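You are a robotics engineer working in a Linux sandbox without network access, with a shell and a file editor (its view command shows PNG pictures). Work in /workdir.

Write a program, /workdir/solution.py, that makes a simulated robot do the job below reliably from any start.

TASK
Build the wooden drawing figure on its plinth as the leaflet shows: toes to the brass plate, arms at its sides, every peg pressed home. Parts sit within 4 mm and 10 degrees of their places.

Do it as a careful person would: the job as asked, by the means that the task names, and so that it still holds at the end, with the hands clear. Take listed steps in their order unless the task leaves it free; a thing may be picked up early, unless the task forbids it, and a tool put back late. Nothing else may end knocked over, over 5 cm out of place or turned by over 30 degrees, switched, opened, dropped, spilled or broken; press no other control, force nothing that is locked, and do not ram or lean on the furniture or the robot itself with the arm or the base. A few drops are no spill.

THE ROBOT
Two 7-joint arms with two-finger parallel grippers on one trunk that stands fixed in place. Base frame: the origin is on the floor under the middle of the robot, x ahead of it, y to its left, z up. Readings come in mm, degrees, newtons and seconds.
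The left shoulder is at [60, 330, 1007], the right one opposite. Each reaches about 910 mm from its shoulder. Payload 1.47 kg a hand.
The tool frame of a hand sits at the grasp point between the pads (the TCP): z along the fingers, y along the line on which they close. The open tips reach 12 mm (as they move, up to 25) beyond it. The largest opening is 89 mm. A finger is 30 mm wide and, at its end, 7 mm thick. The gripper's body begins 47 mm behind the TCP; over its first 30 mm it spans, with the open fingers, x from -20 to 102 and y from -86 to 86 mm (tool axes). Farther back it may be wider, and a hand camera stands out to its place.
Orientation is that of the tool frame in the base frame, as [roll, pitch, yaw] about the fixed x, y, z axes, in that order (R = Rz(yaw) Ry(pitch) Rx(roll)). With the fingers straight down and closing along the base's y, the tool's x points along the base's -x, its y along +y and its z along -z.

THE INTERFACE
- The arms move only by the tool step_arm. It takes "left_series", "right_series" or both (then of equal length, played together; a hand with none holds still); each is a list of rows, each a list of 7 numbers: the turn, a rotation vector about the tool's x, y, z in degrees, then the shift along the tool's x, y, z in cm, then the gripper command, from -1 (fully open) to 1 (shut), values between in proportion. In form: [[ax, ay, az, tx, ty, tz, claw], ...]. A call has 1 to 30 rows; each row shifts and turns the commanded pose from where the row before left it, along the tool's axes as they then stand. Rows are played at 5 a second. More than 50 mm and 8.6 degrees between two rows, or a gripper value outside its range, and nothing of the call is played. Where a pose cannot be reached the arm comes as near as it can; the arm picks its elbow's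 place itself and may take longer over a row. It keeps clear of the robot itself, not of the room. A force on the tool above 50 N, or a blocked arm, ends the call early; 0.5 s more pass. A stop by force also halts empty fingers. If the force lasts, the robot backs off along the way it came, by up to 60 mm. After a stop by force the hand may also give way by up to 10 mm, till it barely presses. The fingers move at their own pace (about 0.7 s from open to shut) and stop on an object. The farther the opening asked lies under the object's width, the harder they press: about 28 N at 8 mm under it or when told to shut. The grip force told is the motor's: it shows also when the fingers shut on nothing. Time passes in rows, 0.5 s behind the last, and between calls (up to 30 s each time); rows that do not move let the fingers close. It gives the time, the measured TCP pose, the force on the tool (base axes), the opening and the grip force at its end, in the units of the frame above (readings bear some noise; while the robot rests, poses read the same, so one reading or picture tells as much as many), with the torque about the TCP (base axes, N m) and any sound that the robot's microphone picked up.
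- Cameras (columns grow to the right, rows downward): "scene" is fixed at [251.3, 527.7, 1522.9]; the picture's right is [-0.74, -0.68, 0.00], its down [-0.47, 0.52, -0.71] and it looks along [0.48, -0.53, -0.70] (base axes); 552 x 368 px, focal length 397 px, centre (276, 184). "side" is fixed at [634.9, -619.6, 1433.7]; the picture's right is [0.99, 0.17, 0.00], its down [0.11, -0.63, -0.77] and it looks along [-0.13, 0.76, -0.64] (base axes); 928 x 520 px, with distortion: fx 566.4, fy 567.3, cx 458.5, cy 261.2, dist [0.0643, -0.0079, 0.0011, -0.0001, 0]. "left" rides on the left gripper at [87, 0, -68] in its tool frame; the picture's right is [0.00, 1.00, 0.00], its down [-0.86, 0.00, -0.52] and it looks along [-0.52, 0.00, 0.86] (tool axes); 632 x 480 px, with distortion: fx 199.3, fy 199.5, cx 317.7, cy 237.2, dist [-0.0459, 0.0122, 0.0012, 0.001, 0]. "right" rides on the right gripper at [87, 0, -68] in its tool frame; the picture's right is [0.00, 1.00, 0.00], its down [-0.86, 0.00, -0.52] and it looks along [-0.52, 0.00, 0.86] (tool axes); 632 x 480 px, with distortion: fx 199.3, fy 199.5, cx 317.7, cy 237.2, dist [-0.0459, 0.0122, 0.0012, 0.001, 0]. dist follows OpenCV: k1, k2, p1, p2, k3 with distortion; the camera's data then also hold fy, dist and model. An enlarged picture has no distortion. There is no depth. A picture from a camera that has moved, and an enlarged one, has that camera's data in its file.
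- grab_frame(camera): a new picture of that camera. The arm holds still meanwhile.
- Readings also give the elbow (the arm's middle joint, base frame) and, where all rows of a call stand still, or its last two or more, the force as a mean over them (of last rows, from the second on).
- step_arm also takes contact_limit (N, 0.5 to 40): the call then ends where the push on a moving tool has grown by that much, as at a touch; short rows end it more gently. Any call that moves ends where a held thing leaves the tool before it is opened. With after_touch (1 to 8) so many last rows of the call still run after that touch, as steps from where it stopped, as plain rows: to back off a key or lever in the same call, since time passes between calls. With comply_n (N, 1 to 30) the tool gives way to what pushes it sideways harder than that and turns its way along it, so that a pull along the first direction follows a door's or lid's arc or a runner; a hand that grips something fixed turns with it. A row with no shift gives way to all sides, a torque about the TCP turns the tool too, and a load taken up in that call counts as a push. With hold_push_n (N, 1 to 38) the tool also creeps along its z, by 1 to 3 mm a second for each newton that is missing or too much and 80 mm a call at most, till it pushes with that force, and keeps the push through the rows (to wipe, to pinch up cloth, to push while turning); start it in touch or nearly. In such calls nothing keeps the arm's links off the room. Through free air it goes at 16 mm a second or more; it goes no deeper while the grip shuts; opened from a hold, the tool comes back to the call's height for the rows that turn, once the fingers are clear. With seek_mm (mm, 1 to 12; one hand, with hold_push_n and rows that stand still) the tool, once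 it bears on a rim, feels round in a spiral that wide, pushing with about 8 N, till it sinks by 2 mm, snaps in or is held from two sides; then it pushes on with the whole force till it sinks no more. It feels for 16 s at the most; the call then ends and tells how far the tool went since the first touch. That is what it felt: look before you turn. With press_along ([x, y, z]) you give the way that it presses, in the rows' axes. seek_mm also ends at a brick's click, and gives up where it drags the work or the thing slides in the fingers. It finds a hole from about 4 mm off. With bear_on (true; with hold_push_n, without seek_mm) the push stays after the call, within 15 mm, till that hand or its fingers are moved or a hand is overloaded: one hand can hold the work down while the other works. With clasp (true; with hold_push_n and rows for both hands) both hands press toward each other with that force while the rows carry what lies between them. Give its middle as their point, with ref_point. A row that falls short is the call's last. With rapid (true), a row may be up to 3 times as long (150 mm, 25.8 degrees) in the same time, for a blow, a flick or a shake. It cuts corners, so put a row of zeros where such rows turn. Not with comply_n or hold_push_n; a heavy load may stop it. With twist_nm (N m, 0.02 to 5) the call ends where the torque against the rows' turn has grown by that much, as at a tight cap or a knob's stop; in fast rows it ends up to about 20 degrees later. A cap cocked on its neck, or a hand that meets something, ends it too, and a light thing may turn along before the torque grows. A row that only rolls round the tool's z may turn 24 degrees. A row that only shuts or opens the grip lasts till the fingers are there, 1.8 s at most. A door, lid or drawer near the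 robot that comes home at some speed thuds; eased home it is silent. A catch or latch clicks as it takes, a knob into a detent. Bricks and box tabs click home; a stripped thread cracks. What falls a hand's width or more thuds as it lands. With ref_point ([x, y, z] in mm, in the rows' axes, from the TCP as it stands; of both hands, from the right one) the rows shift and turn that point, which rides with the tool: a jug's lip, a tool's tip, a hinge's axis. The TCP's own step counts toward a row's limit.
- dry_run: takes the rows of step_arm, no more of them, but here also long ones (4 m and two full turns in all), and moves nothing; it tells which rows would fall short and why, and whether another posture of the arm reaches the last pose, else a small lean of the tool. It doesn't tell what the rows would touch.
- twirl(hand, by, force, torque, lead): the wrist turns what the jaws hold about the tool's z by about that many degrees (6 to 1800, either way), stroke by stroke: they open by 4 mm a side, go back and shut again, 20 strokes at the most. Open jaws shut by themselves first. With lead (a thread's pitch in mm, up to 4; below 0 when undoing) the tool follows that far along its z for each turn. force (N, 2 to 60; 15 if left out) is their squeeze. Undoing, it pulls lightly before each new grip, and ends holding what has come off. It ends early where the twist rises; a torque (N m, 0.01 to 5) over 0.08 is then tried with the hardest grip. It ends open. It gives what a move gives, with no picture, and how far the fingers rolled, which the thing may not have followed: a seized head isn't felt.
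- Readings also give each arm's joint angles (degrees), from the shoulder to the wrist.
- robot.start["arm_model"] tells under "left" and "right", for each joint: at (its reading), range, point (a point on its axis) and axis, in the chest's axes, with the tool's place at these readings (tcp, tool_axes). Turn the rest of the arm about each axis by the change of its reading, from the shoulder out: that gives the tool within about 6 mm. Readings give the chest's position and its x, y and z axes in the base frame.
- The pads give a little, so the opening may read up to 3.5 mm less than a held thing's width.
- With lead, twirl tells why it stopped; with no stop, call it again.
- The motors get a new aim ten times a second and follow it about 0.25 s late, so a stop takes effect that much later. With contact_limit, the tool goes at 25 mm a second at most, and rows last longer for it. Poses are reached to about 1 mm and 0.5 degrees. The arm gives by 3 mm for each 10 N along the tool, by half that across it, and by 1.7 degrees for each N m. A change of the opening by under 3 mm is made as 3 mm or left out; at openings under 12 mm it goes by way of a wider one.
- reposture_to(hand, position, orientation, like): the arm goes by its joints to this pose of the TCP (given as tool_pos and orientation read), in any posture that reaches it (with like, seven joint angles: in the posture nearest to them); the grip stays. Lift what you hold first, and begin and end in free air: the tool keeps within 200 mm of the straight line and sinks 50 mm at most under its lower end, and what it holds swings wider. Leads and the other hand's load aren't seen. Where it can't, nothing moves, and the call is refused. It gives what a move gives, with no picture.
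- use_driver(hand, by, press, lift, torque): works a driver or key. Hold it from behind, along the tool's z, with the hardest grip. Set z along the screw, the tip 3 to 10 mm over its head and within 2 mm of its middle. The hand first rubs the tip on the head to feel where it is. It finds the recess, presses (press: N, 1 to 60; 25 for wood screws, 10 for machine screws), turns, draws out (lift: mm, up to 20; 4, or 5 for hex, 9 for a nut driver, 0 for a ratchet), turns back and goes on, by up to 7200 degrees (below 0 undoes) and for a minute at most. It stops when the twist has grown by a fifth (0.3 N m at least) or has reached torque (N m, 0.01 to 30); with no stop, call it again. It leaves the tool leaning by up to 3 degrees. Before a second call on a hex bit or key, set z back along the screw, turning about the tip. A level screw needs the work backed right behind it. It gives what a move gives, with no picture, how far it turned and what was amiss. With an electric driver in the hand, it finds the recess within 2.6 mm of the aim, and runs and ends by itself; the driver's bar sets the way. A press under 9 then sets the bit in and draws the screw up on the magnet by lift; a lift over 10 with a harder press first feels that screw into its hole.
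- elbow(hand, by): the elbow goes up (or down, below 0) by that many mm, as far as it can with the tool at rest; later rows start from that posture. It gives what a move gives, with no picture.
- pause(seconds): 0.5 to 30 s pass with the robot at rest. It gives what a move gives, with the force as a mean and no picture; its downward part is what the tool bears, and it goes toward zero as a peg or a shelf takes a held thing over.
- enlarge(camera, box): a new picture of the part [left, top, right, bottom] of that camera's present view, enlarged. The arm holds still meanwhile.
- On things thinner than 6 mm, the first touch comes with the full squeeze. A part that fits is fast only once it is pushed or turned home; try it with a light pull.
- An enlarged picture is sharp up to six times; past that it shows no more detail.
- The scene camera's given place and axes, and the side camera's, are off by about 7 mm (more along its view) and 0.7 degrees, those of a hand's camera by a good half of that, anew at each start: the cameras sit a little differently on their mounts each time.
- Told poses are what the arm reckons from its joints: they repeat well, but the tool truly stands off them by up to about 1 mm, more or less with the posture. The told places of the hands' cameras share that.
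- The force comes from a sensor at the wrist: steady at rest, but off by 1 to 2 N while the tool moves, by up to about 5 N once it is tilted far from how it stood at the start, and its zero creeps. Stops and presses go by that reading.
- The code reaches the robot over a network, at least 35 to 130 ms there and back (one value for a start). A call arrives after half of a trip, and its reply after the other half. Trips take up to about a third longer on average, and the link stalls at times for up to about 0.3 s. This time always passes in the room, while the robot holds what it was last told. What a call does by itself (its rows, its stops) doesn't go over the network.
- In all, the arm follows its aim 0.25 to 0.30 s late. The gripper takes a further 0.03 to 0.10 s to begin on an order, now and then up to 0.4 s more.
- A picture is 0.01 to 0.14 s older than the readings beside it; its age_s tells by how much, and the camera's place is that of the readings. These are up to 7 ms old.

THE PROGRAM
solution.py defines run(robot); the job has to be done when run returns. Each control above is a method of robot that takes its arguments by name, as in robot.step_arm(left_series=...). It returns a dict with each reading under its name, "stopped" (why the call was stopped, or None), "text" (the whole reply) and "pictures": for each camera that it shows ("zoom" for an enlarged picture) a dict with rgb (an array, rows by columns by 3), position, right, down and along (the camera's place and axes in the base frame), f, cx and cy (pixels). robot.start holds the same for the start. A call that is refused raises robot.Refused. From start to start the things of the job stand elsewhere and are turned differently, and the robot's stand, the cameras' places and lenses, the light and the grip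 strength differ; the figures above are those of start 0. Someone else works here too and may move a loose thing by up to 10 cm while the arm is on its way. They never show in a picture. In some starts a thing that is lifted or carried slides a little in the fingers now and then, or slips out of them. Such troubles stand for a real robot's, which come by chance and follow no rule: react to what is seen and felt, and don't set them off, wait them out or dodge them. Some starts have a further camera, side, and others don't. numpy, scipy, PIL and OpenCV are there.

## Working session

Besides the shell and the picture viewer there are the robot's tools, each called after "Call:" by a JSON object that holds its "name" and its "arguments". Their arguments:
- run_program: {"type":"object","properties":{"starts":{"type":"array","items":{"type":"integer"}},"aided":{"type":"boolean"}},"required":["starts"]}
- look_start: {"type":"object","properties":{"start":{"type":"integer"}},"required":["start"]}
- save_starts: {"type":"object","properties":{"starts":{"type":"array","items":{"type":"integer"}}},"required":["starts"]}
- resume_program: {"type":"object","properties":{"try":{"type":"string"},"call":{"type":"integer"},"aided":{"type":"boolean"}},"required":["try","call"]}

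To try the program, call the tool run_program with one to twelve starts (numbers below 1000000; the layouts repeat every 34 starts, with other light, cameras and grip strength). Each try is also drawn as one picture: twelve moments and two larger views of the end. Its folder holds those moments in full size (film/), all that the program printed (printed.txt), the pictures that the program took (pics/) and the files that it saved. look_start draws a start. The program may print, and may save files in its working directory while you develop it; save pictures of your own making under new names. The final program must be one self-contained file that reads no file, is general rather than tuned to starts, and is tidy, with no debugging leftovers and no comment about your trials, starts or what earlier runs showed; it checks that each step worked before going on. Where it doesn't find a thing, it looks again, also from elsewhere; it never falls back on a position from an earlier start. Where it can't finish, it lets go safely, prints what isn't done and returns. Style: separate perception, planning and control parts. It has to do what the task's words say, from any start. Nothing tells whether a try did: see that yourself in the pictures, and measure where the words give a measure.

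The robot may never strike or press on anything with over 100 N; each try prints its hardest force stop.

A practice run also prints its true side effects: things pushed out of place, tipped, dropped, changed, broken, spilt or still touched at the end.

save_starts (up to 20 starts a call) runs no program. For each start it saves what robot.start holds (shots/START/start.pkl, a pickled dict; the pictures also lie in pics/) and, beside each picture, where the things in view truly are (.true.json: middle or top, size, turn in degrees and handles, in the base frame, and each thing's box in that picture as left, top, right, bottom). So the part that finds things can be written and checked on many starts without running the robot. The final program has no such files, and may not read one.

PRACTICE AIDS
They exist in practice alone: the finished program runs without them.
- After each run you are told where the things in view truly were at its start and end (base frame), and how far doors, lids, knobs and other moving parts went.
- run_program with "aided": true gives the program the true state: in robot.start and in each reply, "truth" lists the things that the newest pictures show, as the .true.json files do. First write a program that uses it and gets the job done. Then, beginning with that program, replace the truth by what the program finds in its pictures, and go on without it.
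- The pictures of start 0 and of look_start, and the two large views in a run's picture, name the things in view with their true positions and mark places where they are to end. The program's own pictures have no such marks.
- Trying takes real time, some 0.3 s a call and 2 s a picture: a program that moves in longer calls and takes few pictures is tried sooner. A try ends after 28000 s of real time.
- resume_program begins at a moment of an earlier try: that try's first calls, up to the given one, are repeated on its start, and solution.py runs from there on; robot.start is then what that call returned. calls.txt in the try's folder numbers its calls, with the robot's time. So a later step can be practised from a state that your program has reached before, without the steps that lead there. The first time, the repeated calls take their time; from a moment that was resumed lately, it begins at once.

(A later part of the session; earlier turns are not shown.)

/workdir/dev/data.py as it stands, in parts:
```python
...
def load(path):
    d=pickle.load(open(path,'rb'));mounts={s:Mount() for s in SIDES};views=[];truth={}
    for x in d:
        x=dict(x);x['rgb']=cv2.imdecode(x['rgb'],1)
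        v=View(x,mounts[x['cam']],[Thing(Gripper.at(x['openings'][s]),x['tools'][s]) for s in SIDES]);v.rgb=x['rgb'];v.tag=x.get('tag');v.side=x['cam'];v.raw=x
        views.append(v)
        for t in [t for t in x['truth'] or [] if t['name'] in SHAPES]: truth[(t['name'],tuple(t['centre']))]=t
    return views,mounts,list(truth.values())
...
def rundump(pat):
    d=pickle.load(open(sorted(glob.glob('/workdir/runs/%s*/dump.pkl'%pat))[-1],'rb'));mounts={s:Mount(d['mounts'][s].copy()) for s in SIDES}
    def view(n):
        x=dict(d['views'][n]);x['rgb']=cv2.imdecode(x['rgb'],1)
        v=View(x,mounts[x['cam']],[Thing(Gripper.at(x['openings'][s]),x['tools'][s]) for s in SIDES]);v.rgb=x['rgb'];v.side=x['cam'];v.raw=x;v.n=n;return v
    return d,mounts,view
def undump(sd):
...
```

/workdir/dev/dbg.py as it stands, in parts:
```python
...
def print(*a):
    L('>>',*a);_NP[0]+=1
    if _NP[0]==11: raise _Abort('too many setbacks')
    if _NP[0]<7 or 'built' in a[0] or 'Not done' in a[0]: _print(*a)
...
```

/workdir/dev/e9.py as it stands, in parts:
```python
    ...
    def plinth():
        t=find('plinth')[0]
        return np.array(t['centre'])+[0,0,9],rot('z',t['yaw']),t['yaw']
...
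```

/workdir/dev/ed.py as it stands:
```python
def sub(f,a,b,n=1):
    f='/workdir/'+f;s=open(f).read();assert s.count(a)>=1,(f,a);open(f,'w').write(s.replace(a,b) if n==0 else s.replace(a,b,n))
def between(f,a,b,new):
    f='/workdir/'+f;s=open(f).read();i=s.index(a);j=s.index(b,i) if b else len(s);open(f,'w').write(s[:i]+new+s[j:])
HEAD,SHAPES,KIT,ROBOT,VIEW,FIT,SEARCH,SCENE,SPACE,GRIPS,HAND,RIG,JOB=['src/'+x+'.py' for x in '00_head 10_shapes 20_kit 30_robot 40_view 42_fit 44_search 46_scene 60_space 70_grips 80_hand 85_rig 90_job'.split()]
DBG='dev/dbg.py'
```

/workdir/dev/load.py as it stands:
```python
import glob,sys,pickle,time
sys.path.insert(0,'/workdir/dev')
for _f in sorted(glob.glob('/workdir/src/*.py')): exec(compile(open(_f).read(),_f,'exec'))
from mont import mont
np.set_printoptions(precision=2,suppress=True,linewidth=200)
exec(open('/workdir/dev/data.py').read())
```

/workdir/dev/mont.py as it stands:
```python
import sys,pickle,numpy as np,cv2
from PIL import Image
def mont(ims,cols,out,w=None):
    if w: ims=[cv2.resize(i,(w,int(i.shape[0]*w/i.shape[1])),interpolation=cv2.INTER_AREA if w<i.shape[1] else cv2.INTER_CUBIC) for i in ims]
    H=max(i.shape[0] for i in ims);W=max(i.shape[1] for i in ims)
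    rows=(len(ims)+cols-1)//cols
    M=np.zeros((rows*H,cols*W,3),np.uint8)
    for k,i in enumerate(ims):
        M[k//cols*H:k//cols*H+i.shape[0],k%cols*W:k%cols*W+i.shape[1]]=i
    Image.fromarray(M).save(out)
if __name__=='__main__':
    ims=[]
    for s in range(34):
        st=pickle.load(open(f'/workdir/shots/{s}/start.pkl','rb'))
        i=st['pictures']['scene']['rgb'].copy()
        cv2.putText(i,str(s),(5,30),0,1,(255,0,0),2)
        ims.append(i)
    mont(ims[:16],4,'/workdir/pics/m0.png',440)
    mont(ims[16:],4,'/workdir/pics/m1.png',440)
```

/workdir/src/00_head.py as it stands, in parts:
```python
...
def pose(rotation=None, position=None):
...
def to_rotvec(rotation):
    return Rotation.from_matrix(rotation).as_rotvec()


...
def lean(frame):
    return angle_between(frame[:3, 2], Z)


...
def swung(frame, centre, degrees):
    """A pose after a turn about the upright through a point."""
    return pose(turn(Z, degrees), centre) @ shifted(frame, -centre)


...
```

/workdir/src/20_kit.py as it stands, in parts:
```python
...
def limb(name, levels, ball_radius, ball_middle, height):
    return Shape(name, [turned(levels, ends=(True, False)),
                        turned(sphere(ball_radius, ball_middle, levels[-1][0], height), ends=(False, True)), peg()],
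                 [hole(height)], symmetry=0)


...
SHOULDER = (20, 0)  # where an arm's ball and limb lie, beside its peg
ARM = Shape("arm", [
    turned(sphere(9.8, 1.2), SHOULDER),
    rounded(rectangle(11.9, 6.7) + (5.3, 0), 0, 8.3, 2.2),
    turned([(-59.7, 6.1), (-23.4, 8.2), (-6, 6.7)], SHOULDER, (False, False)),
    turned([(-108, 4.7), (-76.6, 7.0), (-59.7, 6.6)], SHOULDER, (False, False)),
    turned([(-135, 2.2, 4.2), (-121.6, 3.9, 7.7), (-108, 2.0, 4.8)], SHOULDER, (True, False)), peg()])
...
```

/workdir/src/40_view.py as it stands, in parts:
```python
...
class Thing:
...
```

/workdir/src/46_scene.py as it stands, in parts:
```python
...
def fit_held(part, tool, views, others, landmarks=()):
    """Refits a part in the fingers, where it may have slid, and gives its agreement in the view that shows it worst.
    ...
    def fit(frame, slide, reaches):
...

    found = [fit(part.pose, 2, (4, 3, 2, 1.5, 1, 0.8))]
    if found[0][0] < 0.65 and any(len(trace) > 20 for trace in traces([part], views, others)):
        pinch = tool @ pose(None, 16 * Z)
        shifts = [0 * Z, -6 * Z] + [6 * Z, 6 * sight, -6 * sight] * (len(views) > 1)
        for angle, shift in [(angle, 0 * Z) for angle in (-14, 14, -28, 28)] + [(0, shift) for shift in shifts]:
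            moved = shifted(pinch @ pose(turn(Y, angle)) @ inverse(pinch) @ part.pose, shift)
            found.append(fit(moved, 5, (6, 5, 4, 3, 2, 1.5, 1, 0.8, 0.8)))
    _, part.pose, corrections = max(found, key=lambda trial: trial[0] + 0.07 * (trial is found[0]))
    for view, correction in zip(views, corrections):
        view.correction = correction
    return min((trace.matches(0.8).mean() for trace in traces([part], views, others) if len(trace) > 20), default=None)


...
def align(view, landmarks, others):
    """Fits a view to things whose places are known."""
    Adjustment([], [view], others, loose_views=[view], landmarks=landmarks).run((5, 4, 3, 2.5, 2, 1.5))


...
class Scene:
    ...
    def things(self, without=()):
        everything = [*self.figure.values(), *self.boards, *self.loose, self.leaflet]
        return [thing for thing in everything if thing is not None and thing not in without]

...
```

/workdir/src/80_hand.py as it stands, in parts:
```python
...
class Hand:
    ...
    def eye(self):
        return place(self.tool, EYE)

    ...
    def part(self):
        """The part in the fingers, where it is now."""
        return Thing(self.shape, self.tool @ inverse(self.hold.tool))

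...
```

```bash
cd /workdir; sed -n 243,276p runs/041_start135/log.txt | cut -c1-150; sed -n 291,330p runs/041_start135/log.txt | cut -c1-150 | grep -v "creep\|STATE"; cat dev/ov.py; python3 dev/ov.py 041_start135 145 146 147
```

```text
1184    ! step_arm heard: snap 
1186 press 20 3.7:0 3.2:2 2.9:6 2.7:10 2.7:14 1.7:16 1.4:20* 2.0:1 lat 1.1 off [ 0.4 -1.1]
1187 DONE left arm
1187 STATE state_1186.pkl 1186.8 right arm
1187 PLAN arm lean 0 [ 691. -119.  841.] right direct cost 3.32 w 19.60 open 35.60 tilt 45 cpu 2
1200 recheck arm 0.61 [-0.4  2.9  0.6] [ 0.1  0.1 -2. ] v 131
1204 creep right [ 0.2 -0.5 -0.2] F [-0.2  0.1  0.4] 
1206 shut right 19.10
1210 held arm 0.83 [-0.5 -0.7 -0.3] [ 0.1 -0.6  0.2] v [132] cpu 0
1210 placing ('right', 1.5, array([-0.1,  0.7, -0.7]))
1224 creep right [ 1.9 -2.8  2.3] F [-0.1  0.   0.2] 
1243 held arm 0.56 [ 1.7  0.4 -1.8] [-0.3  0.1  1.8] v [133, 134, 135] cpu 2
1243 figure [-1.1  0.9  1.6] 0.74 0.69 0.70 dev [1.  0.  0.9] v [133, 134, 135] eyes [(-92, 32), (163, 11), (-158, 14)]
1247 creep right [ 0.2  0.2 -0. ] F [ 0.4  0.1 -0.2] 
1268 held arm 0.57 [ 0.3  0.1 -0.1] [-0.4 -0.3 -1.1] v [136, 137, 138] cpu 2
1268 figure [-0.5  0.1  0. ] 0.77 0.66 0.59 dev [-0.   0.   0.3] v [136, 137, 138] eyes [(-87, 13), (-158, 14), (100, 35)]
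1272 creep right [-0.3 -0.  -0.3] F [ 0.  -0.2 -0.2] 
1276 creep right [-0.2  0.8  4.3] F [-0.1  0.2  1.3] STOP
1279 press 9 2.5:5 1.9:9 2.3:3 lat 1.1 off [-0.2  1.3]
1297 held arm 0.51 [-1.7  0.3 -0.6] [0.4 3.6 0.1] v [139, 140, 141] cpu 2
1297 figure [ 0.3 -0.5  0.1] 0.78 0.70 0.64 dev [ 0.  -0.2  0.1] v [139, 140, 141] eyes [(-89, 11), (100, 34), (167, 11)]
1301 creep right [ 0.2 -0.4  0.5] F [-0.4 -0.3 -0.2] 
1305 creep right [-0.8  1.1  4.3] F [-0.1  0.6  1.1] STOP
1308 press 7 2.7:3 2.4:7 2.7:1 lat 1.2 off [-0.7  1.4]
1325 held arm 0.51 [-0.1  0.2 -2.1] [0.6 2.9 0.7] v [142, 143, 144] cpu 2
1325 figure [ 0.2 -0.4  0.2] 0.84 0.70 0.60 dev [ 0.1 -0.2  0.1] v [142, 143, 144] eyes [(-86, 5), (167, 11), (99, 34)]
1329 creep right [ 0.1 -0.3  0.3] F [-0.3  0.  -0.2] 
1333 creep right [0.2 0.  4.6] F [0.2 0.5 0.9] STOP
1338 press 10 2.9:3 2.7:6 2.4:10(1,2) 2.9:3 lat 1.6 off [1.9 0.6]
1340 creep right [0.3 0.6 0.7] F [0.  0.1 0.6] 
1344 creep right [-0.2  0.6  4.4] F [0.  0.3 1. ] STOP
1347 press 7 2.8:3 2.5:7 2.9:1 lat 0.7 off [-1.7  0.8]
1349 creep right [-0.3  1.1  0.3] F [ 0.2  0.5 -0.5] 
1353 creep right [-0.1 -0.3  4.1] F [ 0.  -0.1  1.3] STOP
1454   match arm 0.60 [ 591. -313.  766.] [ 591. -306.  759.] lean 84 [148, 149]
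1575   match arm 0.76 [ 589. -308.  756.] [ 589. -305.  756.] lean 88 [158, 159]
1575 surveyed cpu 23 missing [] plinth [658.6  33.9] -85.6 leaflet [839. 173.] -91
1575 PLAN arm lean 88 [ 589. -305.  756.] right HANDOVER cost 11.22 w 16.40 open 32.40 tilt 11 cpu 1
1587 recheck arm 0.76 [-1.  -0.8  0.4] [ 1.5 -1.7  0.1] v 160
1593 shut right 16.60
1596 held arm 0.85 [-0.2  0.4 -0.1] [2.  0.1 0.3] v [161] cpu 0
1596 placing None
1596 HANDOVER [552.  29. 918.] w 19.60 gap 5.52
1615 held arm 0.80 [-0.8  2.1  0.2] [-0.1  0.7 -0.3] v [162, 163] cpu 0
1616 held arm 0.78 [ 0.3  0.  -0. ] [1.  0.3 0.2] v [164, 165] cpu 0
1620 shut left 19.10
1623 held arm 0.79 [-0.1  0.5 -0.1] [ 0.2 -0.7 -1. ] v [166] cpu 0
1623 handed left
1623 placing ('left', 1.3, array([ 0. , -0.3, -1. ]))
1646 held arm 0.83 [ 0.4 -0.2 -0. ] [-0.3 -0.1  1. ] v [167, 168, 169] cpu 0
1646 figure [-0.1 -1.  -0.7] 0.88 0.77 0.78 dev [ 0.7 -0.9 -0. ] v [167, 168, 169] eyes [(98, 71), (-120, -23), (145, 12)]
1660 held arm 0.79 [ 0.3 -0.4  0.1] [ 0.1 -0.2 -0.1] v [170, 171, 172] cpu 0
1660 figure [-0.1  0.4 -0.2] 0.86 0.69 0.76 dev [ 0.7 -0.6 -0.1] v [170, 171, 172] eyes [(98, 88), (145, 12), (-150, 15)]
1665 seated arm 0.72 [0.  0.5 0. ] [ 0.  -0.6  0.5] v [173, 174]
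1665 held arm 0.80 [-0.4  0.  -0.1] [0.5 0.2 0. ] v [175, 176] cpu 0
1665 figure [-0.3  0.  -0.2] 0.85 0.63 0.72 dev [ 0.6 -0.6 -0.2] v [175, 176] eyes [(110, 87), (-150, 15)]
1670 seated arm 0.74 [-0.   0.4  1.1] [-0.1 -0.2  0. ] v [177, 178]
1670 check right arm dz 1.1 yaw -0.0 v 178 0.71 cam [ 0.5  0.9 -1.1]
1673 shut left 0.00
1678 figure [ 1.8  0.7 -0.9] 0.71 0.67 dev [-0.4  0.5  0.3] v [179] eyes [(-11, 65)]
1690    ! step_arm heard: snap 
1691 press 22 4.9:1 4.8:2 4.7:6 4.4:10 4.4:14 4.2:18 2.9:22* 3.7:2 lat 0.9 off [-0.1 -0.1]
1692 DONE right arm
1692 PLAN head lean 0 [ 572. -212.  772.] right direct cost 1.41 w 28.00 open 44.00 tilt 30 cpu 3
import sys,glob,cv2,numpy as np
sys.path.insert(0,'/workdir/dev')
from mont import mont
d=sorted(glob.glob('/workdir/runs/%s*'%sys.argv[1]))[-1];ims=[]
for n in sys.argv[2:]:
    im=cv2.imread('%s/ov/%03d.jpg'%(d,int(n)))
    if im is not None: ims.append(im[...,::-1])
mont(ims,min(3,len(ims)) if len(ims)!=4 else 2,'/tmp/o.png',None if len(ims)<5 else 520)
```

View /tmp/o.png

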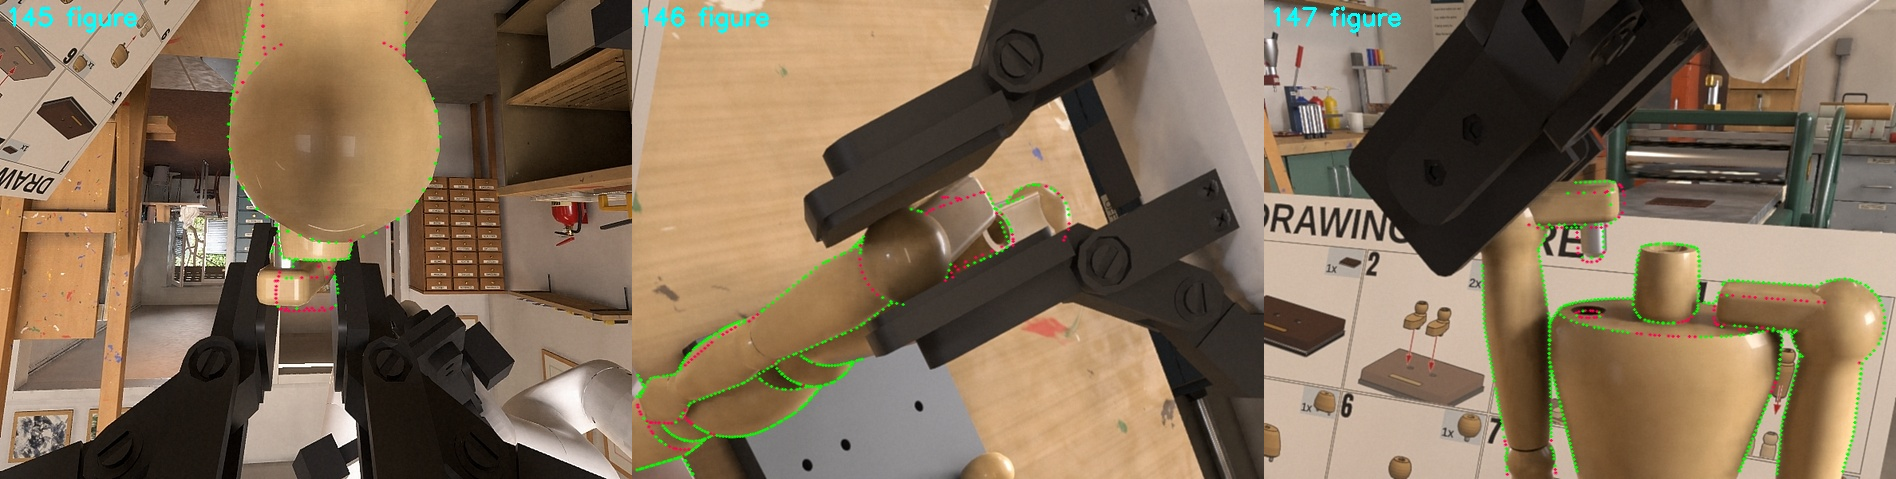

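```bash
cd /workdir; grep -n "def recheck" -A22 src/46_scene.py | head -30; grep -n "SHOULDER" src/*.py | cut -c1-170; cat src/20_kit.py
```

```text
21:def recheck(part, views, others):
22-    """Refits a loose part close to where it was seen before, and gives its agreement."""
23-    tilt, covers, trials = 3 if part.base is None else 1, [thing for thing in others if thing is not part], []
24-    for shift in NUDGES:
25-        trial = Thing(part.shape, shifted(part.pose, shift))
26-        tie = Tie(trial, trial.pose, (2.5, 2.5, 0.6, tilt, tilt, 6), axes=part.pose[:3, :3].T)
27-        Adjustment([trial], views, covers, [tie]).run((4, 3, 2, 1.5, 1, 0.8))
28-        trials.append((agreement(trial, views, covers, 0.6), trial.pose))
29-        if trials[0][0] > 0.65:
30-            break
31-    score, part.pose = max(trials, key=lambda trial: trial[0] + 0.05 * (trial is trials[0]))
32-    return score
33-
34-
35-def fit_held(part, tool, views, others, landmarks=()):
36-    """Refits a part in the fingers, where it may have slid, and gives its agreement in the view that shows it worst.
37-
38-    That is None where all the views show too little of it. The first view sets the frame.
39-    One view alone hardly tells how far off the part is, so that stays as expected."""
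40-    sight, corrections = unit(part.middle - place(tool, EYE)), [view.correction for view in views]
41-    axes = np.stack([np.cross(tool[:3, 1], sight), tool[:3, 1], sight], 1)
42-
43-    def fit(frame, slide, reaches):
src/20_kit.py:42:SHOULDER = (20, 0)  # where an arm's ball and limb lie, beside its peg
src/20_kit.py:44:    turned(sphere(9.8, 1.2), SHOULDER),
src/20_kit.py:46:    turned([(-59.7, 6.1), (-23.4, 8.2), (-6, 6.7)], SHOULDER, (False, False)),
src/20_kit.py:47:    turned([(-108, 4.7), (-76.6, 7.0), (-59.7, 6.6)], SHOULDER, (False, False)),
src/20_kit.py:48:    turned([(-135, 2.2, 4.2), (-121.6, 3.9, 7.7), (-108, 2.0, 4.8)], SHOULDER, (True, False)), peg()])
src/44_search.py:234:        rolls = [best[1].pose @ swung(np.eye(4), np.r_[SHOULDER, 0], angle) for angle in range(45, 360, 45) if shape is ARM]


# The parts have their origin where the peg leaves the wood, and z upward as they stand in the figure.
def peg(at=(0, 0)):
    return turned([(-PEG, 1.8), (1.15 - PEG, 3.0), (0, 3.0)], at, (True, False))


def hole(z, at=(0, 0), chamfer=0.9):
    return oval(3.15, 3.15, 16), at, z - chamfer


def sphere(radius, middle, bottom=None, top=None):
    limits = [np.arcsin((z - middle) / radius) if z is not None else end for z, end in ((bottom, -1.45), (top, 1.45))]
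    return [(middle + radius * np.sin(a), radius * np.cos(a)) for a in np.linspace(*limits, 9)]


def limb(name, levels, ball_radius, ball_middle, height):
    return Shape(name, [turned(levels, ends=(True, False)),
                        turned(sphere(ball_radius, ball_middle, levels[-1][0], height), ends=(False, True)), peg()],
                 [hole(height)], symmetry=0)


def flattened(levels, ratio):
    return turned([(z, radius, radius * ratio) for z, radius in levels])


TOE = np.array([(4.6, -30.4), (6.6, -27.7), (9.0, -16.8), (7.4, -4.5)])
FOOT = Shape("foot", [
    turned([(0, 7.2), (2, 8.6), (9, 8.15), (11.1, 6.2)], ends=(True, False)),
    turned(sphere(8.05, 16.9, 11.1, 22), ends=(False, True)),
    rounded(np.concatenate([TOE, TOE[::-1] * [-1, 1]]), 0.4, 8.65, 0.8), peg()], [hole(22)])
SHIN = limb("shin", [(0, 5.3), (1.3, 6.3), (36.9, 9.8), (47, 9.1), (50.5, 6.9)], 9.55, 56.9, 64)
THIGH = limb("thigh", [(0, 7.05), (2.3, 9.3), (39.2, 13.1), (48, 12.3), (50.6, 8.9)], 11.55, 58, 66)
PELVIS = Shape("pelvis", [flattened([(0, 23), (2.9, 27.8), (14, 27.3), (30.3, 21.6), (34, 18.4)], 0.635),
                          peg((16, 0)), peg((-16, 0))], [hole(34)], symmetry=2)
WAIST = Shape("waist ball", [turned(sphere(14.05, 10, 0, 20)), peg()], [hole(20)], symmetry=0)
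CHEST = Shape("chest", [flattened([(0, 15.2), (3, 18.6), (42, 27.6), (51, 27.3), (54, 25.1)], 0.607)],
              [hole(54), hole(54, (18, 0)), hole(54, (-18, 0))], symmetry=2)
NECK = Shape("neck", [turned([(0, 6.05), (2, 7.5), (12, 7.0), (15, 6.4)]), peg()], [hole(15)], symmetry=0)
HEAD = Shape("head", [turned([(0, 6), (5, 10), (10, 12), (15, 13.2), (22, 14), (28, 13), (33, 9.5), (36, 5), (37.3, 0.5)]),
                      peg()], symmetry=0)
SHOULDER = (20, 0)  # where an arm's ball and limb lie, beside its peg
ARM = Shape("arm", [
    turned(sphere(9.8, 1.2), SHOULDER),
    rounded(rectangle(11.9, 6.7) + (5.3, 0), 0, 8.3, 2.2),
    turned([(-59.7, 6.1), (-23.4, 8.2), (-6, 6.7)], SHOULDER, (False, False)),
    turned([(-108, 4.7), (-76.6, 7.0), (-59.7, 6.6)], SHOULDER, (False, False)),
    turned([(-135, 2.2, 4.2), (-121.6, 3.9, 7.7), (-108, 2.0, 4.8)], SHOULDER, (True, False)), peg()])

# The plinth, the boards and the leaflet have their origin on the table. The brass plate lies toward -y.
PLINTH_TOP, BOARD_TOP, RACK_TOP, RACK = 18.0, 17.0, 163.0, (0, 66.2)
LEG_PLACES = [(FOOT, 40, -48.5), (FOOT, -40, -48.5), (SHIN, -40, 0), (SHIN, 40, 55), (THIGH, -40, 55), (THIGH, 40, 0)]
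TRUNK_PLACES = [(WAIST, -55, -58), (NECK, 0, -58), (HEAD, 55, -58), (PELVIS, -40, 0), (CHEST, 45, 0)]
PLINTH = Shape("plinth", [rounded(rectangle(60.2, 50.2), 1, PLINTH_TOP, 1), block(61.2, 51.1, 0, 3)],
               [hole(PLINTH_TOP, (16, 0), 0.6), hole(PLINTH_TOP, (-16, 0), 0.6),
                (rectangle(22.4, 5.7), (0, -42.7), PLINTH_TOP + 0.3)], spacing=2.5)
LEG_BOARD = Shape("leg board", [block(85.1, 85.1, 0, BOARD_TOP - 0.3)], [hole(BOARD_TOP, at, 0.3) for _, *at in LEG_PLACES],
                  spacing=4)
ARM_RACK = Shape("rack", [block(6.8, 7.8, BOARD_TOP, RACK_TOP - 13, RACK), block(26.2, 8.5, RACK_TOP - 13, RACK_TOP, RACK),
                          block(31, 6.7, 76, 84.5, RACK)], spacing=4)
TRUNK_BOARD = Shape("trunk board", LEG_BOARD.pieces + ARM_RACK.pieces,
                    [hole(BOARD_TOP, at, 0.3) for shape, *at in TRUNK_PLACES if shape is not PELVIS], spacing=4)
LEAFLET = Shape("leaflet", [Piece([(0, rectangle(210.5, 96)), (265, rectangle(210.5, 2) + (0, 55))])], spacing=8)
BASES = (PLINTH, LEG_BOARD, TRUNK_BOARD)


def seat(x, y, z, degrees=0):
    return pose(turn(Z, degrees), (x, y, z))


# Where the parts come, on the two boards.
PACKING = ([(shape, LEG_BOARD, seat(x, y, BOARD_TOP)) for shape, x, y in LEG_PLACES]
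           + [(shape, TRUNK_BOARD, seat(x, y, BOARD_TOP)) for shape, x, y in TRUNK_PLACES]
           + [(ARM, TRUNK_BOARD, seat(x, RACK[1], RACK_TOP, degrees)) for x, degrees in ((18, 0), (-18, 180))])


@dataclass(eq=False)
class Step:
    """One place of the figure."""
    name: str
    shape: Shape
    seat: np.ndarray  # the part's pose on the plinth
    bearers: tuple  # the places that it is pressed into


# In the order of the leaflet.
STEPS = [
    Step("left foot", FOOT, seat(16, 0, 18), ("plinth",)),
    Step("right foot", FOOT, seat(-16, 0, 18), ("plinth",)),
    Step("left shin", SHIN, seat(16, 0, 40), ("left foot",)),
    Step("right shin", SHIN, seat(-16, 0, 40), ("right foot",)),
    Step("left thigh", THIGH, seat(16, 0, 104), ("left shin",)),
    Step("right thigh", THIGH, seat(-16, 0, 104), ("right shin",)),
    Step("pelvis", PELVIS, seat(0, 0, 170), ("left thigh", "right thigh")),
    Step("waist ball", WAIST, seat(0, 0, 204), ("pelvis",)),
    Step("chest", CHEST, seat(0, 0, 224), ("waist ball",)),
    Step("neck", NECK, seat(0, 0, 278), ("chest",)),
    Step("left arm", ARM, seat(18, 0, 278), ("chest",)),
    Step("right arm", ARM, seat(-18, 0, 278, 180), ("chest",)),
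    Step("head", HEAD, seat(0, 0, 293), ("neck",))]
```

```bash
cd /workdir; cat > /tmp/e.py <<'E'
exec(open('/workdir/dev/ed.py').read())
sub(KIT,'''# Where the parts come, on the two boards.''','''def rolled(frame, degrees):
    """The pose of an arm after a turn about its limb."""
    return frame @ swung(np.eye(4), np.r_[SHOULDER, 0], degrees)


# Where the parts come, on the two boards.''')
sub(SEARCH,"rolls = [best[1].pose @ swung(np.eye(4), np.r_[SHOULDER, 0], angle) for angle in range(45, 360, 45) if shape is ARM]","rolls = [rolled(best[1].pose, angle) for angle in range(45, 360, 45) if shape is ARM]")
sub(SCENE,'''    _, part.pose, corrections = max(found, key=lambda trial: trial[0] + 0.07 * (trial is found[0]))
''','''    best = max(found, key=lambda trial: trial[0] + 0.07 * (trial is found[0]))
    if part.shape is ARM and len(views) > 1:
        found = [best] + [fit(rolled(best[1], angle), 2, (4, 3, 2, 1.5, 1, 0.8)) for angle in (-10, 10, -20, 20)]
        best = max(found, key=lambda trial: trial[0] + 0.02 * (trial is found[0]))
    _, part.pose, corrections = best
''')
E
python3 /tmp/e.py; cat > dev/h5.py <<'E'
exec(open('/workdir/dev/load.py').read())
for path in sorted(sum((glob.glob('/workdir/runs/'+p) for p in sys.argv[1:]),[])):
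    run=path.split('/')[-1];d,mounts,view=rundump(run[:-1]+'['+run[-1]+']');out=[]
    for e in d['events']:
        if e[0]!='held' or e[1]!='arm' or len(e[5])<2: continue
        sc=undump(e[6]);views=[view(n) for n in e[5]];part=Thing(ARM,e[2].copy());fig=list(sc.figure.values())
        near=np.linalg.norm(part.pose[:2,3]-sc.plinth.pose[:2,3])<40 and lean(part.pose)<20
        if near:
            for v in views[1:]: align(v,fig,sc.things()+[part])
        s=fit_held(part,e[4],views,sc.things(),fig[-2:] if near else ())
        r=np.degrees(to_rotvec(e[3][:3,:3].T@part.pose[:3,:3]))
        out.append('%s%.2f r%.0f d%.1f'%('' if near else 'h',s or 0,r[2],np.linalg.norm((part.pose-e[3])[:2,3])))
    print(run[4:],' | '.join(out),flush=True)
E
python3 dev/h5.py '041_start13*' '041_start14*' > /tmp/a0.txt & python3 dev/h5.py '041_start6*' '041_start9*' '041_start101' '041_start121' '040_start8[456]'> /tmp/a1.txt; wait; cat /tmp/a0.txt /tmp/a1.txt
```

```text
start134 h0.75 r-1 d0.4 | 0.59 r-0 d0.0 | 0.55 r0 d0.0 | h0.68 r0 d1.0 | 0.74 r0 d0.0
start135 h0.58 r3 d0.9 | 0.80 r0 d0.0 | 0.81 r0 d0.0 | h0.62 r9 d3.2 | 0.59 r11 d3.8 | 0.61 r10 d3.6 | 0.65 r11 d3.7 | 0.48 r18 d6.3 | h0.78 r-0 d0.1 | h0.75 r0 d0.1 | h0.79 r-0 d0.0 | 0.78 r-0 d0.0 | 0.79 r-0 d0.0
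start144 h0.72 r0 d0.8 | 0.71 r-0 d0.0 | 0.67 r-0 d0.1 | h0.86 r0 d0.1 | h0.81 r8 d1.3 | h0.84 r-1 d0.7 | 0.81 r0 d0.0 | 0.81 r0 d0.0
start146 h0.77 r0 d0.4 | 0.66 r-0 d0.0 | 0.74 r0 d0.1 | h0.81 r1 d0.2 | 0.71 r-0 d0.0 | 0.77 r-0 d0.0
start147 h0.82 r-0 d0.1 | 0.73 r-0 d0.0 | 0.73 r0 d0.0 | h0.73 r-0 d0.1 | 0.72 r0 d0.0 | 0.74 r-0 d0.1
start148 h0.76 r0 d0.3 | h0.82 r-0 d0.0 | h0.65 r2 d0.6 | 0.75 r-0 d0.0 | 0.80 r-0 d0.1 | h0.79 r0 d0.2 | h0.81 r-0 d0.0 | h0.76 r-4 d1.6 | 0.74 r-0 d0.0 | 0.78 r-0 d0.1
start84 h0.80 r0 d0.1 | 0.76 r0 d0.0 | 0.77 r0 d0.0 | h0.85 r-0 d1.2 | 0.81 r0 d0.0 | 0.78 r-0 d0.0
start85 h0.81 r0 d0.4 | 0.69 r0 d0.0 | 0.75 r0 d0.0 | h0.73 r0 d0.2 | 0.65 r-0 d0.1 | 0.61 r0 d0.1
start86 h0.77 r-1 d1.2 | 0.74 r0 d0.1 | 0.84 r-0 d0.0 | h0.72 r-0 d0.2 | 0.65 r0 d0.0 | 0.73 r-0 d0.0
start101 h0.75 r-1 d0.3 | 0.72 r-0 d0.0 | 0.79 r-0 d0.0 | h0.85 r-0 d0.1 | h0.83 r-0 d0.0 | h0.79 r0 d0.4 | 0.76 r0 d0.1 | 0.78 r0 d0.1
start121 h0.75 r-0 d0.2 | 0.62 r0 d0.1 | 0.69 r0 d0.0 | 0.65 r0 d0.0 | h0.74 r0 d0.5 | 0.75 r-0 d0.0 | 0.78 r-0 d0.0
start68 h0.74 r-0 d0.1 | 0.72 r0 d0.0 | 0.77 r0 d0.0 | h0.69 r-0 d0.1 | 0.63 r-0 d0.0 | 0.70 r-0 d0.0
start69 h0.71 r0 d0.2 | 0.61 r-0 d0.0 | 0.58 r-0 d0.0 | h0.78 r-1 d0.3 | 0.67 r0 d0.0 | 0.82 r-0 d0.0
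start98 h0.66 r-0 d0.4 | 0.49 r-0 d0.0 | 0.50 r0 d0.0 | h0.65 r0 d0.1 | 0.71 r0 d0.0 | 0.71 r-0 d0.0
```

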